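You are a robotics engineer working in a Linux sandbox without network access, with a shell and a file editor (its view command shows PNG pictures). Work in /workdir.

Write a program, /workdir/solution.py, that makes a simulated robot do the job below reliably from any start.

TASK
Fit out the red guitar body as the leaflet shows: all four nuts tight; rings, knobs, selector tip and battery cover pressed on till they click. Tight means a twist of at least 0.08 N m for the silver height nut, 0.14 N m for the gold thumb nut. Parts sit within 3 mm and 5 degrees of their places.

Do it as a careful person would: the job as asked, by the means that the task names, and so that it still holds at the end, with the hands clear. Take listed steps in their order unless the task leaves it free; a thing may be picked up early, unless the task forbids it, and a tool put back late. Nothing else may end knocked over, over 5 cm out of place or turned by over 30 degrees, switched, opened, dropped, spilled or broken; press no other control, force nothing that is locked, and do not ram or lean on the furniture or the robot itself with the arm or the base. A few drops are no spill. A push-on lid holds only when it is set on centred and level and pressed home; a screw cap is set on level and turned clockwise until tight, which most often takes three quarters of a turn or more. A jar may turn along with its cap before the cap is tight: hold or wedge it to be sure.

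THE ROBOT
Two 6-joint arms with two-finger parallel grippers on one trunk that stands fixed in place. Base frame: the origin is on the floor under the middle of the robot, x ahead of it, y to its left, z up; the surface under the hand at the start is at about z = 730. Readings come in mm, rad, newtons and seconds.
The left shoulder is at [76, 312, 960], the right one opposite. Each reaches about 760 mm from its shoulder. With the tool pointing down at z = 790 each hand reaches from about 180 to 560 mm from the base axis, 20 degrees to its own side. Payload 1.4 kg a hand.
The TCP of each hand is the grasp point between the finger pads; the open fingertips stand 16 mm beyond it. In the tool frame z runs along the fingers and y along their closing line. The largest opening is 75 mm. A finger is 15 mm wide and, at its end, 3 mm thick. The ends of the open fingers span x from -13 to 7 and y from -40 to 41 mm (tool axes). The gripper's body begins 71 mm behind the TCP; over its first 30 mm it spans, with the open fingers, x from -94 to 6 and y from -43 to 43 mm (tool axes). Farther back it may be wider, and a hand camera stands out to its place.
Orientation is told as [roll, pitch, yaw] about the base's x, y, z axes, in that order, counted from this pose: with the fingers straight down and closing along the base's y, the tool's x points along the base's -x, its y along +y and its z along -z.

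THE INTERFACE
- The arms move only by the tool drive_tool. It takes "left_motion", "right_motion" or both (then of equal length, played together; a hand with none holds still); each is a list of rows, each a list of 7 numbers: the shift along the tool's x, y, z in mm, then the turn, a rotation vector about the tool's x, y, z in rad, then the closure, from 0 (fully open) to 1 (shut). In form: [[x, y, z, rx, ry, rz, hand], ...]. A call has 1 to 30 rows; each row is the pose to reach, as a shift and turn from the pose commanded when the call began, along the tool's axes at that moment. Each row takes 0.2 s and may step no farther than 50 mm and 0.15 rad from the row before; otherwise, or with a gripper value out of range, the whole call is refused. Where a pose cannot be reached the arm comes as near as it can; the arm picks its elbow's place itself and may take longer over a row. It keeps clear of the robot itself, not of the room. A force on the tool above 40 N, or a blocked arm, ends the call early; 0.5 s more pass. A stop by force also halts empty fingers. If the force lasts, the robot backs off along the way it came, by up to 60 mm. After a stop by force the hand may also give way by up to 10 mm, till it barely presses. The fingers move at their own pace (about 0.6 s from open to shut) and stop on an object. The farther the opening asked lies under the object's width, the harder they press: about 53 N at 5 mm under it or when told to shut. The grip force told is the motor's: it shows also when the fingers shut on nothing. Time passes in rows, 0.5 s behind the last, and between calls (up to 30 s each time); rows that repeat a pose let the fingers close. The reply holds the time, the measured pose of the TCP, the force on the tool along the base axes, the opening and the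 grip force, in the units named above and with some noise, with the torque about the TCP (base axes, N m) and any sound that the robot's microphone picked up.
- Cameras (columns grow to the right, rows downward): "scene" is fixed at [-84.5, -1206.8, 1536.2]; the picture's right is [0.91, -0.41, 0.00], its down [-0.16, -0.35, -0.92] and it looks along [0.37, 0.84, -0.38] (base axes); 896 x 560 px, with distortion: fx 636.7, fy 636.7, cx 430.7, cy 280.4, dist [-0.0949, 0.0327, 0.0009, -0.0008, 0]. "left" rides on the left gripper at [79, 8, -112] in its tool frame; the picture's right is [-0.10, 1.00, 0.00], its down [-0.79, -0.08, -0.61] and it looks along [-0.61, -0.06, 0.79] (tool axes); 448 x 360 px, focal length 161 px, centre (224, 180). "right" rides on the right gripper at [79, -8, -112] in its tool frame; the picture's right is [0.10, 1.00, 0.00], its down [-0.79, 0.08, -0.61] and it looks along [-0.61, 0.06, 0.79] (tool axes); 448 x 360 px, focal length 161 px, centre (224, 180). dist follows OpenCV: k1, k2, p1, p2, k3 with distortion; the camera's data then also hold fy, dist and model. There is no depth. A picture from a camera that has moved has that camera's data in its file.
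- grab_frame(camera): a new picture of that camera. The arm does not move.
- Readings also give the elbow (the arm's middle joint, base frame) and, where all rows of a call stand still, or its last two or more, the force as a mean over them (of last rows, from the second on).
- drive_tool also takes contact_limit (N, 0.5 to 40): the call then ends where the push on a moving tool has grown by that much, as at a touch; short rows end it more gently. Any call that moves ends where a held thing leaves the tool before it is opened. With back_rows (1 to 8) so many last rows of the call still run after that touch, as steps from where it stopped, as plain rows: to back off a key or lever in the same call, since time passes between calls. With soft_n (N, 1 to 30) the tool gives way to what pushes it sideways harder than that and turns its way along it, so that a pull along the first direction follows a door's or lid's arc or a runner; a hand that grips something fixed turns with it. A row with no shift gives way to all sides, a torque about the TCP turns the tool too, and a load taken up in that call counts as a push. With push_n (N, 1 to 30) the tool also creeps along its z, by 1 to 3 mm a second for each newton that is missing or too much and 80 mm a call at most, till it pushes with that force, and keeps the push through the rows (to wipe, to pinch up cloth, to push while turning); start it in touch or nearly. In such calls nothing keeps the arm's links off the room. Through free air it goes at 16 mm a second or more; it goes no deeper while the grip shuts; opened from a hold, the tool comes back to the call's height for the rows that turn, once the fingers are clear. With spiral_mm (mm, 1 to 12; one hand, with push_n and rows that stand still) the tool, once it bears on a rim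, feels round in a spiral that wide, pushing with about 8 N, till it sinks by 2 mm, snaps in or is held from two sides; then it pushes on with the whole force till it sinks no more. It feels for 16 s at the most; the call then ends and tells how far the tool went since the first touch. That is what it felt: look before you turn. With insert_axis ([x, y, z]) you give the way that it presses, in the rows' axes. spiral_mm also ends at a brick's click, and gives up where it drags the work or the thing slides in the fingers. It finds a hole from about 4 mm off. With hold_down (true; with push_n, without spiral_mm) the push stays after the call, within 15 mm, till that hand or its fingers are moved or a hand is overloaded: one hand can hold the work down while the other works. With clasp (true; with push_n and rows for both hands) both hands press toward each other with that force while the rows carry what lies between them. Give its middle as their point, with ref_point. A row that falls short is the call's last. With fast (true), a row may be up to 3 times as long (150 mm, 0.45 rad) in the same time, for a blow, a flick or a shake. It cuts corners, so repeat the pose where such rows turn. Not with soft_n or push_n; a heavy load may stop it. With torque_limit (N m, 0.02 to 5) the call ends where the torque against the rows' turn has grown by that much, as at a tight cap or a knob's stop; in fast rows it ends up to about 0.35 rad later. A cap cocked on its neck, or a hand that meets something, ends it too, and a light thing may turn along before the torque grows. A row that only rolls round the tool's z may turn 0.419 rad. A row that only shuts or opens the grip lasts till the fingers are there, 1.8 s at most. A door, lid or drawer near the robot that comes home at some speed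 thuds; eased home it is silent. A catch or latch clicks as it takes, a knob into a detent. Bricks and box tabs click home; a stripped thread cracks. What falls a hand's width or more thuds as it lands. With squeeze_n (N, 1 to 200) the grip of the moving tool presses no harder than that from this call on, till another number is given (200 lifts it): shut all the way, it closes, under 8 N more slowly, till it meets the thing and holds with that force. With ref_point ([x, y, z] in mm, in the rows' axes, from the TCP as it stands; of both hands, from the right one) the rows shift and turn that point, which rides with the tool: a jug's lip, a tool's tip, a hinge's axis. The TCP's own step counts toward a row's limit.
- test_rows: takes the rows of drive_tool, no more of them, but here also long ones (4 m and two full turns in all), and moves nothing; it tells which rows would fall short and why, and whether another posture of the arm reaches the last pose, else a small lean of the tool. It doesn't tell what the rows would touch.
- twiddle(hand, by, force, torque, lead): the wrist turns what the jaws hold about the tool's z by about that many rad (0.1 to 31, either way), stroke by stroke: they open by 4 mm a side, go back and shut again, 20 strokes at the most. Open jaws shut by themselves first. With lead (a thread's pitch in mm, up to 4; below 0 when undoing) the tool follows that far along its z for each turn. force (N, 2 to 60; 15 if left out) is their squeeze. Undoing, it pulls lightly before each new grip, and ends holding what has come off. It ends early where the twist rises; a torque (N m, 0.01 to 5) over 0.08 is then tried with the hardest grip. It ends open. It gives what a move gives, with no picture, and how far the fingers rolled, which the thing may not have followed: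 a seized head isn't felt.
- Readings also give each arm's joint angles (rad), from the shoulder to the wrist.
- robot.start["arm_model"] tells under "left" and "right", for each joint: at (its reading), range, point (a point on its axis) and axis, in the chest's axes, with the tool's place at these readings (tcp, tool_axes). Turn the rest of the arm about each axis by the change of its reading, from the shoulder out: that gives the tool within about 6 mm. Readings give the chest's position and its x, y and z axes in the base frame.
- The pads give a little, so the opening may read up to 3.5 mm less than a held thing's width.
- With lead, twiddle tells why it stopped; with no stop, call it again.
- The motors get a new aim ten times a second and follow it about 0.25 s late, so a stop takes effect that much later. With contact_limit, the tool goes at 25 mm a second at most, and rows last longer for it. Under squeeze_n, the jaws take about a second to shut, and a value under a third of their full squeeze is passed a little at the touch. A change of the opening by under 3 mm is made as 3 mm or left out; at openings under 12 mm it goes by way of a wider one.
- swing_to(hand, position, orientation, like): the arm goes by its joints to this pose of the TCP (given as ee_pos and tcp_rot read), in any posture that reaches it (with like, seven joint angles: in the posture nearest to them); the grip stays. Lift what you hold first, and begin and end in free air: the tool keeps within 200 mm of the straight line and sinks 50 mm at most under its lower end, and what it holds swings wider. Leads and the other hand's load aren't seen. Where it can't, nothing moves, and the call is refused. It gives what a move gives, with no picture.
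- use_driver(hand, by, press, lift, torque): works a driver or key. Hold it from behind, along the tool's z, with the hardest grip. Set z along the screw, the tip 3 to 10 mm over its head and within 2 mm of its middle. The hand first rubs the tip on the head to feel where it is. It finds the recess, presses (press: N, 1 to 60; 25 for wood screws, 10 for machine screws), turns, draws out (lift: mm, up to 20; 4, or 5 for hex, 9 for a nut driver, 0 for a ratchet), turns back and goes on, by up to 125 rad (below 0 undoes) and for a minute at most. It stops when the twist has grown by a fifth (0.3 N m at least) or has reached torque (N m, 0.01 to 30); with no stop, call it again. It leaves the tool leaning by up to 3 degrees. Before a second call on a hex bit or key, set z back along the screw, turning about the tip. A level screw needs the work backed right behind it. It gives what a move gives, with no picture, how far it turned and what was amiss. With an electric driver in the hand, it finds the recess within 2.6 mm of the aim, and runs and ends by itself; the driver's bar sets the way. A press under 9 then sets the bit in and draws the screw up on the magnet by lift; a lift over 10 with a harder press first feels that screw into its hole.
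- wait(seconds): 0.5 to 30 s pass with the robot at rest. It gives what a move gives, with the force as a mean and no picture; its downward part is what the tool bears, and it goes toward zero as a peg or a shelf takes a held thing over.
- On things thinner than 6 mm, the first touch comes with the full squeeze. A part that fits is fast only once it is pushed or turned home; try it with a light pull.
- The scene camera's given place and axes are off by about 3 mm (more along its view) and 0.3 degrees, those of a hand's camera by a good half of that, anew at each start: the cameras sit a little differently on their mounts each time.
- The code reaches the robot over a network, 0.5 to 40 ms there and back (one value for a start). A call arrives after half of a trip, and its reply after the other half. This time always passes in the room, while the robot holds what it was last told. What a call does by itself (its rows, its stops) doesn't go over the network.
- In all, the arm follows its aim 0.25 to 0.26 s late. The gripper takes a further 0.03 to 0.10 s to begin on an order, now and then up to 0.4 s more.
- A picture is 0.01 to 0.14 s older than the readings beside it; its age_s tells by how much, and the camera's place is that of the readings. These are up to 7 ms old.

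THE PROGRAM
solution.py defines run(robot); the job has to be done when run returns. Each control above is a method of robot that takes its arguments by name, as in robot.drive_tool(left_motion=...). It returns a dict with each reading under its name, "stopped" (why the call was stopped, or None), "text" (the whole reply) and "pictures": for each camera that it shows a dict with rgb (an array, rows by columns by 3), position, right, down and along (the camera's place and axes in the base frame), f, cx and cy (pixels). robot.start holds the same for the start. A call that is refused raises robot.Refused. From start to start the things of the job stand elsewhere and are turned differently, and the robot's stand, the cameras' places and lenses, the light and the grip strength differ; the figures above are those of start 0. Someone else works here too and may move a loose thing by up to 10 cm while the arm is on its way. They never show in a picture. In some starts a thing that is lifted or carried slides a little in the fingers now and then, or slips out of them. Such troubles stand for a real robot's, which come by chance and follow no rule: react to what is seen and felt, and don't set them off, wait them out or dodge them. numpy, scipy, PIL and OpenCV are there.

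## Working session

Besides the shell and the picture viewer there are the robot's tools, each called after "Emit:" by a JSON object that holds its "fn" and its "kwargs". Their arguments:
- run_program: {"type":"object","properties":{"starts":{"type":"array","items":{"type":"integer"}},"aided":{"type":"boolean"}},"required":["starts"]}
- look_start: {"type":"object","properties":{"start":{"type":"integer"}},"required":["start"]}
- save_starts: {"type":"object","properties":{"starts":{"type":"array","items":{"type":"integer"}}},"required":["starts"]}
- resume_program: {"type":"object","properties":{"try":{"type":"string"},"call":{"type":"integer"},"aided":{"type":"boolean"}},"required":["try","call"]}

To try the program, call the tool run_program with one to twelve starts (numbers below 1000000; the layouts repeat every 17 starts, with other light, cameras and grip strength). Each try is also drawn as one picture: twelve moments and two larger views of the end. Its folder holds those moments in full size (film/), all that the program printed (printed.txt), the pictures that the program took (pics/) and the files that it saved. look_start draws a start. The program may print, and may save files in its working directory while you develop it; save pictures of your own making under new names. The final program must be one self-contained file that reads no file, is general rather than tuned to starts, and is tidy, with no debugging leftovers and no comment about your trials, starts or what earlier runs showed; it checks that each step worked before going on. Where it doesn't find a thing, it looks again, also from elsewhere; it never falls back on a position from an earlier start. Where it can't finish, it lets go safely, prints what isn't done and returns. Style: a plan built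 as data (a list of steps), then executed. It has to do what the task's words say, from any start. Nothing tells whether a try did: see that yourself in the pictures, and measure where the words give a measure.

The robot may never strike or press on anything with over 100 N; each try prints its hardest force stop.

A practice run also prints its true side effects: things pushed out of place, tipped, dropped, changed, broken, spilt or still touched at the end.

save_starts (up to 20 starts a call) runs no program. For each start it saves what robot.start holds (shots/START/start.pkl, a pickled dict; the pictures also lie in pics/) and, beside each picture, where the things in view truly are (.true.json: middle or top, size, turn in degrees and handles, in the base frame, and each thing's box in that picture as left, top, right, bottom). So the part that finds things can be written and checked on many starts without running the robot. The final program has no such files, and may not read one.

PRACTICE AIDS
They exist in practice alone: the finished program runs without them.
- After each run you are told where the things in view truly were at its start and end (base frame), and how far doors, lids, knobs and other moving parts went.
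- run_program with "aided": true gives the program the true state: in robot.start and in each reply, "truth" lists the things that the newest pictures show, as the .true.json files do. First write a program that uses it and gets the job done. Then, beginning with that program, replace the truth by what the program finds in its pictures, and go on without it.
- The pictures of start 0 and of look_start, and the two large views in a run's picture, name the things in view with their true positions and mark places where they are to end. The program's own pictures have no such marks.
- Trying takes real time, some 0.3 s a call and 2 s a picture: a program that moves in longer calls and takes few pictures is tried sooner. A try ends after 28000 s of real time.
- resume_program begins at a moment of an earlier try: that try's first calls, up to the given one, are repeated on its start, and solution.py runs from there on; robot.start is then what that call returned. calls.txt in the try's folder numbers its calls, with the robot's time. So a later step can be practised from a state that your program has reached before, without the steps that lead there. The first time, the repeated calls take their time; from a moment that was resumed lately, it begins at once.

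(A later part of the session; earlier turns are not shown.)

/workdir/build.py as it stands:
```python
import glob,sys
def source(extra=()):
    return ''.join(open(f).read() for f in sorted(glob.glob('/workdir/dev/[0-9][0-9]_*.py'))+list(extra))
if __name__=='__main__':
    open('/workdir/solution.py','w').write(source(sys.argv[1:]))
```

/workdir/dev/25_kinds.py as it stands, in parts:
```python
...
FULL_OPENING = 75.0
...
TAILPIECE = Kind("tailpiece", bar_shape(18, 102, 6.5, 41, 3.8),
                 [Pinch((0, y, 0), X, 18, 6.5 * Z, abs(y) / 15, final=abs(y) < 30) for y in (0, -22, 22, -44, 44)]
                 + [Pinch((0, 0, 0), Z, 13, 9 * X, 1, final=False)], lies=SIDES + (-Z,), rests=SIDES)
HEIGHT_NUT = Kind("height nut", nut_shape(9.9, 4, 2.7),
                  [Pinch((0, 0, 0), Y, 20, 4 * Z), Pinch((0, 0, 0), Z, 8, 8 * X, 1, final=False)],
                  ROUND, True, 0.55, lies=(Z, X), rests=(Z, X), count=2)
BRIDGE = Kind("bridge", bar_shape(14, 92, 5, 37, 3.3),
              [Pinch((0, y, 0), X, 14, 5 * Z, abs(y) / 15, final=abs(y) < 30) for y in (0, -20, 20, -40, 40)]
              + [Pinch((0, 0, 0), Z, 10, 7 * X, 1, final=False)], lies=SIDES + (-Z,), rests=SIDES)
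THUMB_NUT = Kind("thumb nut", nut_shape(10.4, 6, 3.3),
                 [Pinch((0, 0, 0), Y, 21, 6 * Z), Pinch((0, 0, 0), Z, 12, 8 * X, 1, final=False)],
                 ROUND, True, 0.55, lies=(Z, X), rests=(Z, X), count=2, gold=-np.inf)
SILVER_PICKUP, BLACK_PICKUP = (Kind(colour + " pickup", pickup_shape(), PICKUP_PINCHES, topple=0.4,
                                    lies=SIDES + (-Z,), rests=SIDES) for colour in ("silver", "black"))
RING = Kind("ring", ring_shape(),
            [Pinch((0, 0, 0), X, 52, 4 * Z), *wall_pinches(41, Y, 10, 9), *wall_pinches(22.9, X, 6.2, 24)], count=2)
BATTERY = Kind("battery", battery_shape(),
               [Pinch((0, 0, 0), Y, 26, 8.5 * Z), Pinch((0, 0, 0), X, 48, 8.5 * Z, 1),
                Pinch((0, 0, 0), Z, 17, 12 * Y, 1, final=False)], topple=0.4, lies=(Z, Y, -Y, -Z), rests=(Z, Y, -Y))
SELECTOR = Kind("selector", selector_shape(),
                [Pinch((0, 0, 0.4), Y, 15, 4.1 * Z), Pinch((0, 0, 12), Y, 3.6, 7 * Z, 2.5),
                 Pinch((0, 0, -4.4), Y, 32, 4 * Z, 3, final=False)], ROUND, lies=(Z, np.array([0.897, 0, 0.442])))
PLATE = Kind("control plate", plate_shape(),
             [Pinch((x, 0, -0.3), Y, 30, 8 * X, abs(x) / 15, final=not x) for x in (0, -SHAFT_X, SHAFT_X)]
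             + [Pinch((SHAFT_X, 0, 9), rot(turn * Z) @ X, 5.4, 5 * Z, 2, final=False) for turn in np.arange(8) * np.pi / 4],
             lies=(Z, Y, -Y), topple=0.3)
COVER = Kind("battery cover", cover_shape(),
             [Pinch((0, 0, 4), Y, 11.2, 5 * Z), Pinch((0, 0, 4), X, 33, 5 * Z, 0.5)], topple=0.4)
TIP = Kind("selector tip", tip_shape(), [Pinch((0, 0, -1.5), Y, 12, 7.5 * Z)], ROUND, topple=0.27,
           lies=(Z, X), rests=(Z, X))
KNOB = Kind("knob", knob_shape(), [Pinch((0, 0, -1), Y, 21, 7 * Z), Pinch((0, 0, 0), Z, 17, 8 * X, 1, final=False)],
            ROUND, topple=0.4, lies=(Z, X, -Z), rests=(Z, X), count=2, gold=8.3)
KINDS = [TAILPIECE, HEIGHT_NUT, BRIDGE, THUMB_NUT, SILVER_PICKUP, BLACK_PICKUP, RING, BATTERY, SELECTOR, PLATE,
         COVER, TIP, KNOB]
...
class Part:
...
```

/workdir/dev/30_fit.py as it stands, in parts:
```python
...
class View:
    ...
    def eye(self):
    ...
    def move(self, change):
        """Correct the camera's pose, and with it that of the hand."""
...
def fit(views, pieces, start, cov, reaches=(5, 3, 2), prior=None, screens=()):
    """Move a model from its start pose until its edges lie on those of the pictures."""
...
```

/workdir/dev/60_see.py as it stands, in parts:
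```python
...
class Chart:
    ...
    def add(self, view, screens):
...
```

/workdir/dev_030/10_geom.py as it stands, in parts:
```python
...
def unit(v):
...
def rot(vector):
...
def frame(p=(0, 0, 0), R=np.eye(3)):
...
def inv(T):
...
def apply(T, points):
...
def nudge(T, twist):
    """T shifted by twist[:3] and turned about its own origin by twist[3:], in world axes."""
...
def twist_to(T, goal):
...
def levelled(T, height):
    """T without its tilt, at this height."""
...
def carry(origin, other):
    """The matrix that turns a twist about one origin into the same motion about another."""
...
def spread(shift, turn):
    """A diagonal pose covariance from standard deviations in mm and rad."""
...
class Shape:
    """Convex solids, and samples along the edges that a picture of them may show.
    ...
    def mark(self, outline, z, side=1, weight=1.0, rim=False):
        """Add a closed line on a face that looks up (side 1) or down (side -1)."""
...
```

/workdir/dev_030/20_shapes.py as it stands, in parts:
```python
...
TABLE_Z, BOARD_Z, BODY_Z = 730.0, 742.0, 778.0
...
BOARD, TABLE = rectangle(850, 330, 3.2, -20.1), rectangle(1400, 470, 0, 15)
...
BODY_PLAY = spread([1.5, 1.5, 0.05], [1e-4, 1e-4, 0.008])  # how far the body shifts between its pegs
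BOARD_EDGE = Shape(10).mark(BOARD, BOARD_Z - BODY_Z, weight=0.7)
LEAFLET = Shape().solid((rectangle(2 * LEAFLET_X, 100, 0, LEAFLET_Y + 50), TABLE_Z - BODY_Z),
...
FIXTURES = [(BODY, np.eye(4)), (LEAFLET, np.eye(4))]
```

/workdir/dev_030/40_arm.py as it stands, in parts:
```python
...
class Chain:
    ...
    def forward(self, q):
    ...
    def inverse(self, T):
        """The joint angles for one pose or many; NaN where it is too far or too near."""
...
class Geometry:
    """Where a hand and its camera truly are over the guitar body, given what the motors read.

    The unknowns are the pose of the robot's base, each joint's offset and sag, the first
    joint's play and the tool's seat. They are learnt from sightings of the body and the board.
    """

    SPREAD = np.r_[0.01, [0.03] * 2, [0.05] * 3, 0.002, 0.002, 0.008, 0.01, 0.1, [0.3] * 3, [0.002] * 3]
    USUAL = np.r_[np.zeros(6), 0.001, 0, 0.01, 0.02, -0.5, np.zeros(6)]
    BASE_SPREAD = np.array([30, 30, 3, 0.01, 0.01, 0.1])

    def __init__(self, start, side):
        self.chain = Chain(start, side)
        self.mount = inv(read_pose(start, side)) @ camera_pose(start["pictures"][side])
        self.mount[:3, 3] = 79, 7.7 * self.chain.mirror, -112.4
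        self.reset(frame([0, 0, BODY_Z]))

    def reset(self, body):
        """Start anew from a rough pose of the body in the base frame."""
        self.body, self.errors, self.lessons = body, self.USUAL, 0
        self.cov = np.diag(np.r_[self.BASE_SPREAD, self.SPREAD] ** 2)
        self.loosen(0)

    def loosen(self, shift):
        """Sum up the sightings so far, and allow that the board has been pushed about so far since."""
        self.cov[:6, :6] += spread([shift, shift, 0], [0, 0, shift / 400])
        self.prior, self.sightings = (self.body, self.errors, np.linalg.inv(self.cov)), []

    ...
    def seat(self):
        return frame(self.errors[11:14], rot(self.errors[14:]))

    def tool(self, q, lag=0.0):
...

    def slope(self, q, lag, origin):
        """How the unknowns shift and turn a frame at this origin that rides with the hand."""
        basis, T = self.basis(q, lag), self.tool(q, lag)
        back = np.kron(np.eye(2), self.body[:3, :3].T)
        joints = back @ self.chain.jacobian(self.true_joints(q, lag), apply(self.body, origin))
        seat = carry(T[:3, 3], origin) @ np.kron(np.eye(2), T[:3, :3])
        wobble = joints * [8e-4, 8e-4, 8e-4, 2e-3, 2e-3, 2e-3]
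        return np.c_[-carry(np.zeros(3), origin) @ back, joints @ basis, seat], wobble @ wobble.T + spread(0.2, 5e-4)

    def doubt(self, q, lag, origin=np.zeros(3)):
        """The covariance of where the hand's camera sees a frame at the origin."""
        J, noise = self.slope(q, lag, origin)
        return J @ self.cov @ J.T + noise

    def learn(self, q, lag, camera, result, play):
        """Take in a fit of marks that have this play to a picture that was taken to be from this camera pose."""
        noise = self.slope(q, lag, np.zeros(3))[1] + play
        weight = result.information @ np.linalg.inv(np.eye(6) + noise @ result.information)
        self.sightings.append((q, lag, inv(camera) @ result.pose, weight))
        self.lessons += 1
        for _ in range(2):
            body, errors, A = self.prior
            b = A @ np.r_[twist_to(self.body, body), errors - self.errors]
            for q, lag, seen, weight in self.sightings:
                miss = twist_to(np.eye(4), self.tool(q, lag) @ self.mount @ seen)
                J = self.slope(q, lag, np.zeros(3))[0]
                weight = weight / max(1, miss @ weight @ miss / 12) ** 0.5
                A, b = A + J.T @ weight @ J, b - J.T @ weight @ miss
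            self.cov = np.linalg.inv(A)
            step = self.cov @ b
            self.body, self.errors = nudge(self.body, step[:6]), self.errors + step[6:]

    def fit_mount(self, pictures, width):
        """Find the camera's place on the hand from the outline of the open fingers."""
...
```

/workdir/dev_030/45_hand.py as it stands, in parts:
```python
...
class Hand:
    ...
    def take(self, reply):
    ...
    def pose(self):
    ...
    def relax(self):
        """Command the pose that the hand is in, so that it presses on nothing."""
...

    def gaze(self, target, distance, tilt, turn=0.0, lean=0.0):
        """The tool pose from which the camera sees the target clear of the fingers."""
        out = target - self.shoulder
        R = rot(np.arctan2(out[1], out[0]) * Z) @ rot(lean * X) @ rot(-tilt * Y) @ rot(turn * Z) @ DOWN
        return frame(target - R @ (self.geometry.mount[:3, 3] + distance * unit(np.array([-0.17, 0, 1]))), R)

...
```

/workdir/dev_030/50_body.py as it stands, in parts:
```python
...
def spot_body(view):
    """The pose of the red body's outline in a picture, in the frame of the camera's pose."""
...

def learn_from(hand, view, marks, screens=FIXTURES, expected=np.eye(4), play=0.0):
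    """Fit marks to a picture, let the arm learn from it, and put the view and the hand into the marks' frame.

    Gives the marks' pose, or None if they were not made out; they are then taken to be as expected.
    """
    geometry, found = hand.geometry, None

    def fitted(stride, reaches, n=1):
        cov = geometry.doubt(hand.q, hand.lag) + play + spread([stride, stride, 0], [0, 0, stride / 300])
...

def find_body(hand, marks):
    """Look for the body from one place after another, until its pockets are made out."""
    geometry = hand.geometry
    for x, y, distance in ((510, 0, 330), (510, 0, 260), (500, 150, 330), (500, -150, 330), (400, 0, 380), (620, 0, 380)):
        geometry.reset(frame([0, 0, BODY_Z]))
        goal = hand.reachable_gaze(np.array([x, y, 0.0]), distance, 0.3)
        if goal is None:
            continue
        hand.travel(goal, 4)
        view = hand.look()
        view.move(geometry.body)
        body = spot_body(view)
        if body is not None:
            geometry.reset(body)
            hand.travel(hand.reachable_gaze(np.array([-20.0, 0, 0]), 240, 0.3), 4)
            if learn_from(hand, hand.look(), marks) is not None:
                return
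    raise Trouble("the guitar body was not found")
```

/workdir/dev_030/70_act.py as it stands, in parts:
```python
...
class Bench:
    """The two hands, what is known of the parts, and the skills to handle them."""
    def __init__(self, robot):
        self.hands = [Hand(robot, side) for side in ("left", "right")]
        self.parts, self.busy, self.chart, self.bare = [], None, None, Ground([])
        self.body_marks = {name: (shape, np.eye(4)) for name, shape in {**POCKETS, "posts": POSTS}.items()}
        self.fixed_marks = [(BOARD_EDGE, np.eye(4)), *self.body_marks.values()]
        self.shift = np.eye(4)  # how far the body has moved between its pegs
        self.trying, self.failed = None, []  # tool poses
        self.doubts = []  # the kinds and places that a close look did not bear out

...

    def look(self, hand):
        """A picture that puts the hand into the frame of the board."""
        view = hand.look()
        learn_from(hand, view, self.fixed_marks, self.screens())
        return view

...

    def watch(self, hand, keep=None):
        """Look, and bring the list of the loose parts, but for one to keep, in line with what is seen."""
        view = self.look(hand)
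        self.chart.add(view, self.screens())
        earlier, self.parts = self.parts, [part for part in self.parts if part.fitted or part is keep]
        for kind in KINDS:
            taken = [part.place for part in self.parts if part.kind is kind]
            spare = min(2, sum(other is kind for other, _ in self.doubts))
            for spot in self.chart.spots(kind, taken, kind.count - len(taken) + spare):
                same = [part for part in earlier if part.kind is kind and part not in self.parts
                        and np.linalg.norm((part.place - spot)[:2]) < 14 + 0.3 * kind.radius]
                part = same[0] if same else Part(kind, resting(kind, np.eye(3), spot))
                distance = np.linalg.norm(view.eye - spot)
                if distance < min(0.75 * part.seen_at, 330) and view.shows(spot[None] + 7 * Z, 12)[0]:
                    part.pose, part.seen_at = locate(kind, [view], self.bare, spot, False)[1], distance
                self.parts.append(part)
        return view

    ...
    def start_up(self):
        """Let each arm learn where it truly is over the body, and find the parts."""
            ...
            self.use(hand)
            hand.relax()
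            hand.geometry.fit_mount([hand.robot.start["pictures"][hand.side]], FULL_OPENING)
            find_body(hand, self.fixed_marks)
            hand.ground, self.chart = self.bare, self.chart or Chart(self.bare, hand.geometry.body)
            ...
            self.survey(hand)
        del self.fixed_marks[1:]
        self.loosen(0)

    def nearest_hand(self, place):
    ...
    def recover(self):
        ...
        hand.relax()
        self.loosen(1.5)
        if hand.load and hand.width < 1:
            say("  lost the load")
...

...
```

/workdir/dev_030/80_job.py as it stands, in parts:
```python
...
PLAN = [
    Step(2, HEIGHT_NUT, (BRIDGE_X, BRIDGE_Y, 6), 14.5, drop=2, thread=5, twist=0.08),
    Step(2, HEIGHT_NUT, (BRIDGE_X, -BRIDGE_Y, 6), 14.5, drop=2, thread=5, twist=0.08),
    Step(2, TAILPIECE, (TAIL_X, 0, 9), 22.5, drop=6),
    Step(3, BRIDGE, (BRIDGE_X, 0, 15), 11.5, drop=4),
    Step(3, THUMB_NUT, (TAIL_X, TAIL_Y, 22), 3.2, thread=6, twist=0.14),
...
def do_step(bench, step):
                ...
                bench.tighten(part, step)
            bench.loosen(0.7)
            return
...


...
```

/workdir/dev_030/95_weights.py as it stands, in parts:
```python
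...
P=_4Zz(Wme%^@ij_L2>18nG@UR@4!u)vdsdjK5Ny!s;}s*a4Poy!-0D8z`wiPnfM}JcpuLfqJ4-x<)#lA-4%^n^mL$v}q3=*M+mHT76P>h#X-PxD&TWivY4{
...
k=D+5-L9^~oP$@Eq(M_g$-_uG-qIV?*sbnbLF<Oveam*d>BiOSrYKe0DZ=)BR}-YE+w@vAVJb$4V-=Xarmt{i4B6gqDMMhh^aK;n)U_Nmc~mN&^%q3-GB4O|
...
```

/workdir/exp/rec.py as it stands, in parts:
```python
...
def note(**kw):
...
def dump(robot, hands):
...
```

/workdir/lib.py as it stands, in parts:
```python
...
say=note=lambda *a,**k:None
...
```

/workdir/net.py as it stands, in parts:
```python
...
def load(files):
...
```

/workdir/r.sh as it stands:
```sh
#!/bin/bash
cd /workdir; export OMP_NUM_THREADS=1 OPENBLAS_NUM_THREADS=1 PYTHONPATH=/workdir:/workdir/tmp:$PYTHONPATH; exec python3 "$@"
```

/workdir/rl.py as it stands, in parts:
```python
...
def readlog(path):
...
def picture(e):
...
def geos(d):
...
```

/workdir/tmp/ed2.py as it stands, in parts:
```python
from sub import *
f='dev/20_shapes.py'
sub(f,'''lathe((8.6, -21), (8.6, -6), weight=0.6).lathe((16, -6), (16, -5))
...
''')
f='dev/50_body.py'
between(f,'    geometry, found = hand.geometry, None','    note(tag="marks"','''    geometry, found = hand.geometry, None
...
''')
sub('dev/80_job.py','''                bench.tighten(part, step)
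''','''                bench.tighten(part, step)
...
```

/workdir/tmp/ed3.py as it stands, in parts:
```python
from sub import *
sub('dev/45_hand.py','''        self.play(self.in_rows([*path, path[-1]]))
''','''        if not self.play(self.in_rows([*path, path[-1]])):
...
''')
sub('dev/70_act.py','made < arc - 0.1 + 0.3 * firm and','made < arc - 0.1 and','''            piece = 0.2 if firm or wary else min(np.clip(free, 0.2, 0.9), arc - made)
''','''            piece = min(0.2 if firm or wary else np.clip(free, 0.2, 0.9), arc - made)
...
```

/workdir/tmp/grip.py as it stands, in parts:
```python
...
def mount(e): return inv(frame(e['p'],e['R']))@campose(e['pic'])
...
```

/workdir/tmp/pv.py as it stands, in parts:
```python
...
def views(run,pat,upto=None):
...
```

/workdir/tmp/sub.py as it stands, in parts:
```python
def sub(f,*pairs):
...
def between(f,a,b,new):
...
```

```bash
cd /workdir && cat lib.py tmp/sub.py && cat > tmp/ed1.py <<'E'
from sub import *
sub('dev/40_arm.py',
'''    """Where a hand and its camera truly are over the guitar body, given what the motors read.

    The unknowns are the pose of the robot's base, each joint's offset and sag, the first
    joint's play and the tool's seat. They are learnt from sightings of the body and the board.
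    """

    SPREAD = np.r_[0.01, [0.03] * 2, [0.05] * 3, 0.002, 0.002, 0.008, 0.01, 0.1, [0.3] * 3, [0.002] * 3]
    USUAL = np.r_[np.zeros(6), 0.001, 0, 0.01, 0.02, -0.5, np.zeros(6)]
''',
'''    """Where a hand and its camera truly are over the board, given what the motors read.

    The unknowns are the pose of the robot's base, each joint's offset and sag, the first joint's play, the tool's
    seat and the body's shift between its pegs. They are learnt from sightings of the body and the board.
    """

    SPREAD = np.r_[0.01, [0.03] * 2, [0.05] * 3, 0.002, 0.002, 0.008, 0.01, 0.1, [0.3] * 3, [0.002] * 3, 0.3, 0.3, 0.001]
    USUAL = np.r_[np.zeros(6), 0.001, 0, 0.01, 0.02, -0.5, np.zeros(9)]
''',
'''        self.loosen(0)

    def loosen(self, shift):
        """Sum up the sightings so far, and allow that the board has been pushed about so far since."""
        self.cov[:6, :6] += spread([shift, shift, 0], [0, 0, shift / 400])
''',
'''        self.loosen(0, 0)

    def loosen(self, board, body):
        """Sum up the sightings so far, and allow that the board, and the body on it, have since moved about so far."""
        self.cov[:6, :6] += spread([board, board, 0], [0, 0, board / 400])
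        self.cov[-3:, -3:] += np.diag([body, body, body / 170]) ** 2
''',
'''rot(self.errors[14:]))
''','''rot(self.errors[14:17]))

    def marks(self, on_body):
        """The pose of the body's marks, or of the board's."""
        return frame([*self.errors[17:19], 0], rot(self.errors[19] * Z)) if on_body else np.eye(4)
''',
'''    def slope(self, q, lag, origin):
        """How the unknowns shift and turn a frame at this origin that rides with the hand."""
''','''    def slope(self, q, lag, origin=np.zeros(3), on_body=False):
        """How the unknowns move a frame at this origin that rides with the hand, over the board or over the body."""
''',
'''        return np.c_[-carry(np.zeros(3), origin) @ back, joints @ basis, seat], wobble @ wobble.T + spread(0.2, 5e-4)

    def doubt(self, q, lag, origin=np.zeros(3)):
        """The covariance of where the hand's camera sees a frame at the origin."""
        J, noise = self.slope(q, lag, origin)
        return J @ self.cov @ J.T + noise

    def learn(self, q, lag, camera, result, play):
        """Take in a fit of marks that have this play to a picture that was taken to be from this camera pose."""
        noise = self.slope(q, lag, np.zeros(3))[1] + play
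        weight = result.information @ np.linalg.inv(np.eye(6) + noise @ result.information)
        self.sightings.append((q, lag, inv(camera) @ result.pose, weight))
''','''        away = -carry(np.zeros(3), origin)
        return np.c_[away @ back, joints @ basis, seat, away[:, [0, 1, 5]] * on_body], wobble @ wobble.T + spread(0.2, 5e-4)

    def doubt(self, q, lag, origin=np.zeros(3), on_body=False):
        """The covariance of where the hand's camera sees a frame at the origin."""
        J, noise = self.slope(q, lag, origin, on_body)
        return J @ self.cov @ J.T + noise

    def learn(self, q, lag, camera, result, on_body):
        """Take in a fit of marks to a picture that was taken to be from this camera pose."""
        weight = result.information @ np.linalg.inv(np.eye(6) + self.slope(q, lag)[1] @ result.information)
        self.sightings.append((q, lag, inv(camera) @ result.pose, weight, on_body))
''',
'''            for q, lag, seen, weight in self.sightings:
                miss = twist_to(np.eye(4), self.tool(q, lag) @ self.mount @ seen)
                J = self.slope(q, lag, np.zeros(3))[0]
''','''            for q, lag, seen, weight, on_body in self.sightings:
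                miss = twist_to(self.marks(on_body), self.tool(q, lag) @ self.mount @ seen)
                J = self.slope(q, lag, on_body=on_body)[0]
''')
between('dev/50_body.py','def learn_from(','def find_body(','''def learn_from(hand, view, marks, screens=FIXTURES, on_body=False):
    """Fit the board's marks or the body's to a picture, and let the arm learn from it.

    Gives the marks' pose, or None if they were not made out.
    """
    geometry = hand.geometry
    expected = geometry.marks(on_body)

    def fitted(stride, reaches, n=1):
        cov = geometry.doubt(hand.q, hand.lag, on_body=on_body) + spread([stride, stride, 0], [0, 0, stride / 300])
        steps = set(stride * np.arange(-n, n + 1))
        shifts = itertools.product(steps, steps, {-stride, 0, stride})
        starts = [frame([x, y, 0], rot(turn / 170 * Z)) @ expected for x, y, turn in shifts]
        return max((fit([view], marks, T, cov, reaches, expected, screens) for T in starts), key=lambda r: r.found)

    result = fitted(0 if geometry.lessons else 12, (8, 6, 4, 3, 2) if geometry.lessons < 10 else (5, 3, 2))
    if geometry.lessons and result.score < 0.5 and result.amount > 60:
        wider = fitted(7, (5, 3, 2), 2)
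        say(f"    wider {result.score:.2f} {wider.score:.2f} {wider.pose[:3, 3]}")
        if wider.score > result.score + 0.2:
            result = wider
            geometry.loosen(4, 2)
    note(tag="marks", score=result.score, amount=result.amount, pose=inv(expected) @ result.pose, play=on_body)
    if result.score < 0.5 or result.amount < (20 if geometry.lessons else 90):
        return None
    geometry.learn(hand.q, hand.lag, view.pose, result, on_body)
    change = hand.pose @ inv(view.tool)
    view.move(change)
    return change @ result.pose


''')
sub('dev/70_act.py',
'''        self.fixed_marks = [(BOARD_EDGE, np.eye(4)), *self.body_marks.values()]
        self.shift = np.eye(4)  # how far the body has moved between its pegs
''','',
'''    def loosen(self, shift):
        for hand in self.hands:
            hand.geometry.loosen(shift)
''','''    def loosen(self, board, body):
        for hand in self.hands:
            hand.geometry.loosen(board, body)
''')
between('dev/70_act.py','    def look(self, hand):','    def watch(self','''    def marks(self, body=np.eye(4)):
        return [(shape, body @ T) for shape, T in self.body_marks.values()]

    def look(self, hand):
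        """A picture that puts the hand into the frame of the board."""
        view, geometry, screens = hand.look(), hand.geometry, self.screens()
        body = learn_from(hand, view, self.marks(), screens, on_body=True)
        learn_from(hand, view, BOARD_MARKS, screens)
        marks = BOARD_MARKS + ([] if body is None else self.marks(geometry.marks(True)))
        result = fit([view], marks, np.eye(4), geometry.doubt(hand.q, hand.lag), (3, 2), screens=screens)
        if result.score > 0.5 and result.amount > 20:
            hand.align(view, result.pose)
        return view

    def look_at_body(self, hand):
        """A picture that puts the hand into the frame of the body, which may just have been pushed."""
        self.loosen(0, 0.7)
        view, geometry, screens = hand.look(), hand.geometry, self.screens()
        body, expected = learn_from(hand, view, self.marks(), screens, on_body=True), geometry.marks(True)
        cov = geometry.doubt(hand.q, hand.lag, on_body=True) + BODY_PLAY
        hand.align(view, expected if body is None else fit([view], self.marks(), body, cov, (3, 2), expected, screens).pose)
        return view

''')
sub('dev/70_act.py','find_body(hand, self.fixed_marks)','find_body(hand, BOARD_MARKS + self.marks())',
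'''        del self.fixed_marks[1:]
        self.loosen(0)
''','',
'''        hand.relax()
        self.loosen(1.5)
''','''        hand.relax()
        self.loosen(1.5, 1.5)
''','''                self.loosen(1.5)
''','''                self.loosen(1.0, 2.0)
''')
sub('dev/80_job.py','bench.loosen(0.7)','bench.loosen(0.5, 1.0)')
sub('dev/20_shapes.py','BOARD_EDGE = Shape(10).mark(BOARD, BOARD_Z - BODY_Z, weight=0.7)','BOARD_MARKS = [(Shape(10).mark(BOARD, BOARD_Z - BODY_Z, weight=0.7), np.eye(4))]')
sub('dev/45_hand.py','''    def gaze(self''','''    def align(self, view, marks):
        """Put the hand and its picture into the frame of marks that were seen at this pose."""
        self.bias = inv(marks)
        view.move(self.bias)

    def gaze(self''')
E
cp -r dev dev_031pre && ./r.sh tmp/ed1.py && ./b.sh && echo ok
```

```text
import build,pickle,inspect,time,glob,sys
exec(compile(build.source(),'<lib>','exec'))
from tools import montage
from scipy.spatial import cKDTree
np.set_printoptions(suppress=True,precision=2,linewidth=200)
def campose(pic): return frame(pic['position'],rot(rotvec(np.c_[pic['right'],pic['down'],pic['along']])))
def defaults(f): return {k:v.default for k,v in inspect.signature(f).parameters.items() if isinstance(v.default,float)}
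def aspieces(p): return [(p,np.eye(4))] if isinstance(p,Shape) else p
def refine(make,params,groups,its=4,sd=2.,reach=2,verbose=True,fixed=()):
    "groups: dicts views,pose,cov,prior,screens,arg"
    P=dict(params); keys=[k for k in P if k not in fixed]
    for it in range(its):
        A=np.eye(len(keys))/sd**2; b=np.array([(params[k]-P[k]) for k in keys])/sd**2; sc=[]; cache={}
        for g in groups:
            arg=g.get('arg',())
            if arg not in cache:
                base=aspieces(make(*arg,**P)); pts=lambda pc:np.vstack([apply(T,s.edges[:,:3]) for s,T in pc]); p0=pts(base); D=[]
                for k in keys:
                    p1=pts(aspieces(make(*arg,**{**P,k:P[k]+.01}))); d=(p1[cKDTree(p1).query(p0)[1]]-p0)/.01; d[np.linalg.norm(d,axis=1)>6]=0; D.append(d)
                cache[arg]=(base,cKDTree(p0),np.stack(D,-1))
            base,tree,D=cache[arg]
            r=fit(g['views'],base,g['pose'],g['cov'],(3,2),g['prior'],g.get('screens',())); g['pose']=r.pose; g['score']=r.score; sc.append(r.score)
            ev=[e for e in (edge_evidence(v,base,r.pose,reach,g.get('screens',())) for v in g['views']) if e is not None]
            if not ev or r.score<g.get('least',.15): continue
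            pt,sl,w,off,st=(np.concatenate(x) for x in zip(*ev))
            J=np.einsum('ni,nik->nk',sl[:,:3]@r.pose[:3,:3],D[tree.query(apply(inv(r.pose),pt))[1]])
            m=st*np.exp(-.5*(off/(.5*reach))**2); sh=m/(m.sum(1,keepdims=True)+.1); W=w*sh.sum(1); y=w*(sh*off).sum(1)
            S=np.linalg.inv(g['cov']); App=sl.T@(sl*W[:,None])+S; Apk=sl.T@(J*W[:,None]); bp=sl.T@y+S@twist_to(r.pose,g['prior'])
            K=np.linalg.solve(App,Apk); A+=J.T@(J*W[:,None])-Apk.T@K; b+=J.T@y-K.T@bp
        d=np.linalg.solve(A,b)
        for k,x in zip(keys,d): P[k]+=float(x)
    if verbose: print('score %.3f'%np.mean(sc),', '.join('%s=%.1f'%(k,P[k]) for k in keys),'| last step %.2f'%np.abs(d).max())
    return P
def draw(view,pieces,T,im=None,s=3,col=(0,255,0),screens=()):
    if im is None: im=cv2.resize(view.rgb[...,::-1],None,fx=s,fy=s,interpolation=cv2.INTER_CUBIC)
    for sh,L in aspieces(pieces):
        e=sh.seen_from(apply(inv(T@L),view.eye)); p=apply(T@L,e[:,:3]); p=p[view.shows(p,2,screens)]
        for u in (view.project(p)[0]+.5)*s-.5: cv2.circle(im,(int(u[0]*16),int(u[1]*16)),10,col,-1,cv2.LINE_AA,4)
    return im
def cut(im,view,p,r,s=3,out=None):
    u=(view.project(np.array(p,float))[0]+.5)*s
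    o=cv2.getRectSubPix(im,(int(2*r*s),)*2,(float(u[0]),float(u[1])))[::-1,::-1].copy()
    return cv2.resize(o,(out,out),interpolation=cv2.INTER_AREA) if out else o
say=note=lambda *a,**k:None
extra=reading=lambda *a:''
def sub(f,*pairs):
    f='/workdir/'+f; s=open(f).read()
    for a,b in zip(pairs[::2],pairs[1::2]):
        assert s.count(a)==1,(f,a,s.count(a)); s=s.replace(a,b)
    open(f,'w').write(s)
def between(f,a,b,new):
    f='/workdir/'+f; s=open(f).read(); assert s.count(a)==1,(f,a,s.count(a)); i=s.index(a); j=s.index(b,i) if b else len(s)
    open(f,'w').write(s[:i]+new+s[j:])
ok
```

```bash
cd /workdir && cat > tmp/gf.py <<'E'
"gf.py TAG RUN.. : run the present geometry filter over logged pictures; ray errors of examined parts, old and new"
from rl import *
import lib,re,os
from multiprocessing import Pool
NAMES = {'black guitar pickup': BLACK_PICKUP, 'silver guitar pickup': SILVER_PICKUP, 'silver guitar bridge': BRIDGE, 'gold tailpiece': TAILPIECE, 'silver control plate': PLATE, 'pickup selector': SELECTOR, 'blue preamp battery': BATTERY, 'cream pickup ring': RING, 'silver height nut': HEIGHT_NUT, 'gold thumb nut': THUMB_NUT, 'black control knob': KNOB, 'orange selector tip': TIP, 'black battery cover': COVER}
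KN={k.name:k for k in KINDS}
if os.environ.get('PATCH'): exec(open(os.environ['PATCH']).read(),lib.__dict__)
def one(run):
    d=readlog('/workdir/runs/'+run); log=d['log']
    class R:
        start=d['start']
        def grab_frame(s,camera): return {'pictures':{camera:picture(s.e)}}
    r=R(); b=Bench(r); H={h.side:h for h in b.hands}; begun=set(); views={}; out=[]; stepi=-1; fits=[]; truth={}; path=[]
    for h in b.hands: h.geometry.fit_mount([r.start['pictures'][h.side]],FULL_OPENING)
    def fitted(i,pose=None):
        s=PLAN[i]
        if not any(getattr(p,'step',None)==i for p in b.parts): p=Part(s.kind,frame(s.seat),fitted=True); p.step=i; b.parts.append(p)
        if pose is not None and s.covers: b.body_marks[s.covers]=(s.kind.shape,levelled(pose,s.seat[2]))
    for i,e in enumerate(log):
        c=e['call']
        if c=='drive_tool':
            side='left' if 'left_motion' in e['args'] else 'right'; h=H[side]; row=np.array(e['args'][side+'_motion'][-1])
            aim=h.chain.inverse(h.chain.forward(h.aim)@frame(row[:3],rot(row[3:6]))); h.take(e['reply']); h.aim=aim
            h.backlash=np.interp(h.aim[0]-h.q[0],[-0.005,-0.003,0.003,0.005],[-0.006,0,0,0.006])
        elif c=='swing_to': h=H[e['args']['hand']]; h.aim=h.q; h.take(e['reply'])
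        elif c=='grab_frame':
            h=H[e['args']['camera']]; r.e=e; notes=[]
            for x in log[i+1:i+12]:
                if x['call']!='note': break
                notes.append(x)
            m=[x for x in notes if x.get('tag')=='marks']; l=[x for x in notes if x.get('tag')=='load']; h.load=None
            if l: h.load=Part(KN[l[0]['kind']],None); h.hold=h.geometry.mount@inv(l[0]['view'])@l[0]['pose']
            if not m:
                h.geometry.reset(frame([0,0,BODY_Z])); v=h.look(); v.move(h.geometry.body); body=spot_body(v)
                if body is not None: h.geometry.reset(body)
            elif h.side not in begun:
                if learn_from(h,h.look(),BOARD_MARKS+b.marks()) is not None: begun.add(h.side)
            else:
                v=(b.look_at_body if m[0]['play'] else b.look)(h); views[e['n']]=(v,h,e['reply'].get('truth') or [],m[0]['play'])
                if l and m[0]['play']: fits.append((h,v,l[0],e['reply'].get('truth') or []))
        elif e.get('tag')=='say':
            t=e['text']
            if re.match(r'^([a-z ]+) t (\d+) call',t):
                if stepi>=0: fitted(stepi); b.loosen(*((1.0,2.2) if PLAN[stepi].thread else (.5,1.)))
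                stepi+=1; path.append([np.r_[h.geometry.body[2,3],h.geometry.errors[1:6]*1000,h.geometry.errors[17:20]*[1,1,170]] for h in b.hands])
            if 'TROUBLE' in t: b.loosen(1.5,1.5)
            if t.startswith('  strokes'): fitted(stepi)
        elif e.get('tag')=='fit' and e['kind']==PLAN[stepi].kind.name: fitted(stepi,e['pose'])
        if e.get('tag')=='examine' and e['shown'] and abs(e['pose'][2,2])>.9999 and len(e['views'])>1:
            kind=KN[e['kind']]; res=[]
            for n,old,tool in (e['views'][0],e['views'][-1]):
                v,h,tr,_=views[n]; bb=h.geometry.body
                B=frame([1.35,.9,0])@inv(frame([467+50*round((bb[0,3]-467)/50),42+50*round((bb[1,3]-42)/50),778],rot(-np.pi/2*Z)))
                ts=[(apply(B,t['centre']),t) for t in tr if NAMES.get(t['name']) is kind]
                if not ts: break
                p,t=min(ts,key=lambda a:np.linalg.norm(a[0]-e['pose'][:3,3]))
                if np.linalg.norm(p-e['pose'][:3,3])>12 or t.get('tilt',0) not in (0,180): break
                new=v.pose; ch=old@inv(new); v.move(ch)
                f=max((fit([v],kind.shape,frame([x,y,0])@e['pose'],spread([3,3,.01],[.001,.001,.05]),(3,2,2)) for x in (-2.5,0,2.5) for y in (-2.5,0,2.5)),key=lambda f:f.found); v.move(inv(ch))
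                ray=apply(inv(old),f.pose[:3,3]); errs=[]
                for C in (old,new):
                    w=C[:3,:3]@ray; errs.append((C[:3,3]+w*(f.pose[2,3]-C[2,3])/w[2]-p)[:2])
                res.append(errs)
            if len(res)==2: out.append((run,kind.name,n,h.side,np.array(res)))
    loads=[]
    for h,v,l,tr in fits:
        bb=h.geometry.body; B=frame([1.35,.9,0])@inv(frame([467+50*round((bb[0,3]-467)/50),42+50*round((bb[1,3]-42)/50),778],rot(-np.pi/2*Z)))
        loads.append((v.pose@inv(l['view'])@l['pose'])[:3,3]-l['pose'][:3,3])
    return out,np.array(path),np.array(loads)
if __name__=='__main__':
    runs=sys.argv[2:]
    with Pool(2) as P: res=P.map(one,runs,1)
    pickle.dump(res,open(f'/workdir/data/gf_{sys.argv[1]}.pkl','wb'))
    rms=lambda a:np.sqrt((a**2).sum(-1).mean(0))
    for run,(out,path,loads) in zip(runs,res):
        E=np.array([o[-1] for o in out]); D=E[:,1]-E[:,0]
        print(run[-3:],len(E),'first',rms(E[:,0]),'hover',rms(E[:,1]),'diff',rms(D),'max',np.linalg.norm(D,axis=-1).max(0),'load change',np.sqrt((loads**2).mean(0)))
    E=np.array([o[-1] for out,_,_ in res for o in out]); D=E[:,1]-E[:,0]
    print('all','first',rms(E[:,0]),'hover',rms(E[:,1]),'diff',rms(D),'median',np.median(np.linalg.norm(D,axis=-1),0),'>2.5:',(np.linalg.norm(D,axis=-1)>2.5).sum(0))
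E
tail -1 tmp/net4.log; time ./r.sh tmp/gf.py a 030_start129 030_start119
```

```text
55000 6832s loss 0.1656 up 0.168 [0.99 0.83 0.66 0.85 0.75 0.92 0.91 0.82 0.83 0.77 0.78 0.75 0.58 0.75]
129 25 first [2.97 1.75] hover [3.13 2.09] diff [1.3  1.06] max [2.71 1.84] load change [0.35 0.3  0.36]
119 19 first [0.98 1.03] hover [1.   0.97] diff [0.89 0.93] max [1.56 1.69] load change [0.09 0.08 0.1 ]
all first [2.33 1.48] hover [2.45 1.7 ] diff [1.14 1.01] median [0.89 0.88] >2.5: [2 0]
real	0m31.158s
user	0m39.202s
sys	0m0.716s
```

```bash
cd /workdir && time ./r.sh tmp/gf.py a $(cd runs; ls -d 030_start*); tail -1 tmp/net4.log; ./r.sh - <<'E'
import pickle,numpy as np
np.set_printoptions(suppress=True,precision=1,linewidth=200)
res=pickle.load(open('/workdir/data/gf_a.pkl','rb'))
out,path,loads=res[9]
print(path[::2].reshape(-1,18))
E
```

```text
119 19 first [0.98 1.03] hover [1.   0.97] diff [0.89 0.93] max [1.56 1.69] load change [0.09 0.08 0.1 ]
120 19 first [1.08 1.1 ] hover [1.23 1.  ] diff [1.2  1.03] max [2.33 1.91] load change [0.09 0.07 0.1 ]
121 19 first [0.81 0.98] hover [0.89 0.87] diff [1.01 0.95] max [1.91 1.73] load change [0.08 0.08 0.08]
122 16 first [1.18 1.06] hover [1.26 1.19] diff [0.72 0.57] max [1.91 0.91] load change [0.03 0.04 0.07]
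124 19 first [1.05 0.81] hover [1.   0.92] diff [0.76 0.67] max [1.44 1.29] load change [0.2  0.08 0.17]
125 17 first [0.93 0.91] hover [1.   0.82] diff [1.06 0.9 ] max [2.47 1.72] load change [0.17 0.23 0.17]
126 17 first [1.05 0.89] hover [0.83 0.89] diff [0.87 0.93] max [1.5  1.72] load change [0.48 0.34 0.49]
127 20 first [1.12 0.93] hover [0.99 0.81] diff [1.11 0.91] max [2.84 2.42] load change [0.42 0.19 0.15]
128 18 first [0.96 0.97] hover [1.44 1.29] diff [0.91 0.8 ] max [1.63 1.65] load change [0.06 0.07 0.05]
129 25 first [2.97 1.75] hover [3.13 2.09] diff [1.3  1.06] max [2.71 1.84] load change [0.35 0.3  0.36]
130 20 first [1.04 0.76] hover [1.04 0.88] diff [0.99 0.79] max [2.15 1.71] load change [0.17 0.18 0.15]
131 20 first [0.99 1.04] hover [0.79 0.89] diff [1.03 1.  ] max [1.74 1.75] load change [1.43 0.57 0.54]
all first [1.38 1.07] hover [1.44 1.14] diff [1.01 0.9 ] median [0.78 0.65] >2.5: [3 0]
55000 6832s loss 0.1656 up 0.168 [0.99 0.83 0.66 0.85 0.75 0.92 0.91 0.82 0.83 0.77 0.78 0.75 0.58 0.75]
[[776.4 -35.2  17.9   1.6   7.6 -16.4  -0.1  -0.4   0.1 776.6 -19.6   3.5  -5.3  15.5 -28.6  -0.2  -0.   -0. ]
 [776.2 -33.7  18.1   6.9   8.4 -16.    0.3  -1.2  -0.8 777.1 -20.8   6.5   0.7  14.5 -28.5   1.7  -0.9  -0.1]
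 [775.4 -25.1  10.6   7.4   7.  -16.7  -0.9   0.4   0.6 777.1 -20.8   6.5   0.7  14.5 -28.5   1.7  -0.9  -0.1]
 [772.7  -8.8   9.8   8.4   6.9 -15.2   1.1  -1.3  -3.3 776.9 -20.3   8.7   0.4  14.9 -29.1   1.    2.1  -3.4]
 [773.4  -9.    8.5   7.9   6.3 -14.9  -0.7  -0.3  -2.6 776.9 -18.8   8.4   0.3  15.  -29.2   2.    1.1  -3.4]
 [773.2  -8.3   8.5   7.4   6.4 -15.   -0.1   0.1  -3.3 776.5 -18.7   9.3  -1.1  14.9 -29.7   1.7   0.6  -3.5]
 [773.2  -8.3   8.5   7.4   6.4 -15.   -0.1   0.1  -3.3 776.8 -19.   10.7  -1.   15.1 -29.7   3.5  -0.4  -4. ]
 [773.2  -8.3   8.5   7.4   6.4 -15.   -0.1   0.1  -3.3 777.2 -19.4  11.2  -1.3  15.  -29.4   1.5   0.4  -4.2]
 [773.2  -8.3   7.9   7.7   6.3 -15.   -2.3  -1.4  -4.8 776.4 -14.7   6.1  -4.4  14.9 -29.8   3.2  -0.6  -4.3]]
real	2m45.613s
user	3m37.376s
sys	0m2.817s
```

```bash
cd /workdir && cat > tmp/ed2.py <<'E'
from sub import *
sub('tmp/gf.py',
"                if l and m[0]['play']: fits.append((h,v,l[0],e['reply'].get('truth') or []))\n",
"""                if l and not m[0]['play'] and held and held.get('old') is None: held['old']=h.hold[:3,3].copy()
                if l and m[0]['play'] and held and held['kind'].name==l[0]['kind'] and held.get('old') is not None:
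                    bb=h.geometry.body; B=frame([1.35,.9,0])@inv(frame([467+50*round((bb[0,3]-467)/50),42+50*round((bb[1,3]-42)/50),778],rot(-np.pi/2*Z)))
                    T=h.geometry.marks(True)@v.tool
                    ts=[apply(inv(T)@B,t['centre']) for t in e['reply'].get('truth') or [] if NAMES.get(t['name']) is held['kind']]
                    if ts:
                        p=min(ts,key=lambda p:np.linalg.norm(p-held['old'])); w=unit(p-h.geometry.mount[:3,3])
                        if np.linalg.norm(p-held['old'])<15: fits.append(((held['old']-p)@w,(held['new']-p)@w,e['n']))
                    held=None
""",
"fits=[];","fits=[]; held=None; est=None;",
"            if 'TROUBLE' in t:","""            if t.startswith('  width'): held=est and dict(kind=est[0],new=apply(inv(est[1].pose),est[2])); est=None
            if 'TROUBLE' in t:""",
"            if len(res)==2: out.append((run,kind.name,n,h.side,np.array(res)))\n",
"            if len(res)==2: out.append((run,kind.name,n,h.side,np.array(res))); est=(kind,h,np.r_[p[:2]+np.array(res)[:,1].mean(0),f.pose[2,3]])\n",
"        if e.get('tag')=='examine' and e['shown']","        if e.get('tag')=='examine': est=None\n        if e.get('tag')=='examine' and e['shown']",
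"'load change',np.sqrt((loads**2).mean(0)))","'hold mean',loads[:,:2].mean(0),'rms',np.sqrt((loads[:,:2]**2).mean(0)),'max',np.abs(loads[:,:2]).max(0))")
between('tmp/gf.py',"    loads=[]\n","    return out","    loads=fits\n")
open('/workdir/tmp/gf.py','a').write("    L=np.vstack([r[2] for r in res])[:,:2]; print('hold',len(L),L.mean(0),L.std(0),(np.abs(L)>3).sum(0))\n")
E
./r.sh tmp/ed2.py; cat > tmp/p1.py <<'E'
def learn(self, q, lag, camera, result, on_body):
    weight = result.information @ np.linalg.inv(np.eye(6) + self.slope(q, lag)[1] @ result.information)
    if not self.lessons: self.postures = []
    weight = weight / (1 + sum(np.exp(-((q - other) ** 2).sum() / 0.2 ** 2) for other, kind in self.postures if kind == on_body))
    self.postures.append((q, on_body))
    self.sightings.append((q, lag, inv(camera) @ result.pose, weight, on_body))
    self.lessons += 1
    for _ in range(2):
        body, errors, A = self.prior
        b = A @ np.r_[twist_to(self.body, body), errors - self.errors]
        for q, lag, seen, weight, on_body in self.sightings:
            miss = twist_to(self.marks(on_body), self.tool(q, lag) @ self.mount @ seen)
            J = self.slope(q, lag, on_body=on_body)[0]
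            weight = weight / max(1, miss @ weight @ miss / 12) ** 0.5
            A, b = A + J.T @ weight @ J, b - J.T @ weight @ miss
        self.cov = np.linalg.inv(A)
        step = self.cov @ b
        self.body, self.errors = nudge(self.body, step[:6]), self.errors + step[6:]
Geometry.learn = learn
E
R=$(cd runs; ls -d 030_start*); ./r.sh tmp/gf.py a $R | cut -c1-4,60-; PATCH=tmp/p1.py ./r.sh tmp/gf.py b $R | cut -c1-4,60-;  tail -1 tmp/net4.log
```

```text
119  max [1.56 1.69] hold mean [-0.49 -0.67] rms [0.9  1.08] max [1.76 2.26]
120  max [2.33 1.91] hold mean [-0.6  -0.84] rms [1.09 1.19] max [2.58 2.42]
121  max [1.91 1.73] hold mean [0.14 0.12] rms [0.69 0.66] max [1.41 1.33]
122  max [1.91 0.91] hold mean [-0.13 -0.46] rms [0.77 0.77] max [1.04 1.24]
124  max [1.44 1.29] hold mean [-0.43 -0.57] rms [0.96 1.02] max [1.82 2.32]
125  max [2.47 1.72] hold mean [0.13 0.08] rms [1.12 1.13] max [3.12 3.5 ]
126  max [1.5  1.72] hold mean [-0.35 -0.35] rms [0.93 0.97] max [1.61 1.63]
127  max [2.84 2.42] hold mean [0.18 0.12] rms [0.6  1.02] max [1.09 2.73]
128  max [1.63 1.65] hold mean [0.04 0.05] rms [0.67 0.69] max [1.44 1.52]
129  max [2.71 1.84] hold mean [-1.84 -0.93] rms [3.61 2.31] max [8.4  5.73]
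130  max [2.15 1.71] hold mean [0.2  0.13] rms [1.02 1.3 ] max [2.37 2.94]
131  max [1.74 1.75] hold mean [0.5  0.58] rms [1.   0.91] max [2.46 2.08]
all dian [0.78 0.65] >2.5: [3 0]
hold
119  [1.56 1.69] hold mean [-0.48 -0.72] rms [0.87 1.1 ] max [1.66 2.3 ]
120  max [2.33 1.95] hold mean [-0.54 -0.81] rms [1.13 1.25] max [2.57 2.46]
121  max [1.91 1.72] hold mean [0.17 0.12] rms [0.72 0.72] max [1.39 1.54]
122  max [1.91 0.94] hold mean [-0.14 -0.52] rms [0.77 0.81] max [1.2  1.34]
124  max [1.44 1.3 ] hold mean [-0.41 -0.64] rms [0.93 1.07] max [1.76 2.48]
125  max [2.47 1.73] hold mean [0.1  0.03] rms [1.13 1.15] max [3.16 3.55]
126  max [1.5  1.83] hold mean [-0.4  -0.43] rms [0.9  1.02] max [1.6  1.63]
127  max [2.84 2.6 ] hold mean [0.21 0.16] rms [0.58 0.99] max [1.04 2.68]
128  max [1.63 1.69] hold mean [0.07 0.05] rms [0.67 0.69] max [1.52 1.49]
129  max [2.71 1.92] hold mean [-1.79 -0.96] rms [3.57 2.39] max [8.45 5.93]
130  max [2.15 1.75] hold mean [0.18 0.09] rms [1.04 1.33] max [2.34 3.05]
131  max [1.74 1.75] hold mean [0.49 0.58] rms [1.   0.91] max [2.45 2.09]
all dian [0.78 0.68] >2.5: [3 1]
hold
60000 7329s loss 0.1665 up 0.074 [0.99 0.84 0.69 0.84 0.74 0.92 0.91 0.83 0.86 0.78 0.78 0.8  0.57 0.76]
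```

```bash
cd /workdir && ./r.sh - <<'E'
from rl import *
np.set_printoptions(suppress=True,precision=1,linewidth=200)
res=pickle.load(open('/workdir/data/gf_a.pkl','rb'))
out,path,loads=res[9]
for o in out: print(o[1][:8],o[2],o[3],'first',o[4][0].ravel(),'hover',o[4][1].ravel())
print(loads.T)
d=readlog('/workdir/runs/030_start129'); G=geos(d); print([G[s].mount[:3,3] for s in G])
ims=[]
for n in (693,696,705,708):
    e=[e for e in d['log'] if e.get('n')==n][0]; ims.append(cv2.resize(picture(e)['rgb'][::-1,::-1,::-1],None,fx=1.5,fy=1.5))
cv2.imwrite('/workdir/tmp/a.png',np.vstack([np.hstack(ims[:2]),np.hstack(ims[2:])]))
E
```

```text
height n 120 right first [-0.1  0.1 -0.6  0.1] hover [-0.3  0.7  0.4  0.7]
height n 349 left first [-4.4 -0.9 -0.3 -0.3] hover [-3.7 -2.9 -0.4 -1.1]
tailpiec 550 left first [-4.8 -0.2 -2.5 -0.2] hover [-3.7  0.1 -1.8  0.3]
bridge 663 left first [-4.1 -0.1 -2.9  0.5] hover [-3.4 -0.5 -2.   0.2]
thumb nu 696 left first [-5.2 -1.1 -2.2 -0.5] hover [-5.9 -0.7 -3.7 -0.2]
thumb nu 872 left first [-5.2 -1.2 -2.8 -0.3] hover [-6.  -0.7 -4.6  0.1]
thumb nu 1055 left first [-5.4 -1.4 -3.2 -0.6] hover [-5.8 -0.3 -4.2  0.3]
thumb nu 1247 left first [-4.9 -1.6 -3.  -1. ] hover [-4.8 -0.6 -3.3  0.1]
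thumb nu 1425 right first [-1.1 -0.8 -1.  -0.7] hover [-1.5  0.1 -1.2  0.2]
thumb nu 1671 left first [-1.2 -0.2 -1.1 -0.1] hover [-1.3 -0.1 -0.7  0.7]
silver p 1871 left first [-2.7 -0.6 -2.  -1. ] hover [-3.7 -2.9 -2.2 -2. ]
silver p 1893 right first [-0.4 -0.7 -0.3 -0.4] hover [ 0.2 -0.6  0.3 -0.6]
black pi 1925 left first [-1.5 -1.2 -1.2 -1.1] hover [-0.  -1.7 -0.1 -1.7]
black pi 1955 right first [-0.9 -0.4  0.5 -0.3] hover [-1.2 -0.1  0.7  0. ]
ring 2023 right first [ 0.1 -0.5  0.3 -0.1] hover [-0.8 -0.6  0.2 -0.2]
ring 2053 left first [-1.8 -0.8 -1.6 -0.5] hover [-3.  -1.9 -2.  -1.3]
ring 2074 right first [-0.7 -0.4  0.7 -0.3] hover [-0.4 -0.2  0.2  0.1]
battery 2104 right first [-0.5 -0.   0.4 -0. ] hover [-3.2 -0.2  0.8  0.1]
selector 2128 right first [-0.3 -0.2 -0.5 -0.2] hover [-0.6 -0.3 -0.6 -0.3]
control  2183 right first [-0.3 -0.1 -0.2 -0.1] hover [0.7 0.7 1.  0.4]
battery  2229 right first [ 0.1 -0.8  0.2 -0.5] hover [ 0.2 -0.9  1.4 -1.5]
selector 2289 right first [-0.5  1.  -1.   0.7] hover [ 0.   0.2 -0.8  0.6]
knob 2313 right first [-0.2  0.8 -0.7  0.6] hover [0.7 0.9 0.4 0.8]
knob 2334 left first [-4.5 -0.9 -2.9 -0.3] hover [-2.6 -1.4 -2.4 -0.9]
knob 2363 right first [0.3 0.8 0.1 1. ] hover [-0.9 -0.4 -0.9 -0.2]
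[[  -0.7   -3.7   -3.7   -1.7   -8.4   -5.9   -8.3   -5.6    0.1   -4.9    0.5   -0.5   -0.5   -1.1    0.     1.2    0.1   -0.1    1.7    0.1    2.7]
 [  -0.9   -1.5   -1.7   -0.4   -5.7   -2.8   -5.6   -2.6    0.4   -2.9    0.3   -0.9   -0.4   -0.7    0.3    1.1   -1.    -0.5    2.3    1.1    2.7]
 [ 127.   358.   558.   677.   708.   880.  1062.  1254.  1433.  1679.  1900.  1968.  2035.  2083.  2111.  2140.  2191.  2236.  2297.  2344.  2371. ]]
[array([  79.6,    8.9, -112.1]), array([  80.8,   -7. , -111.3])]
```

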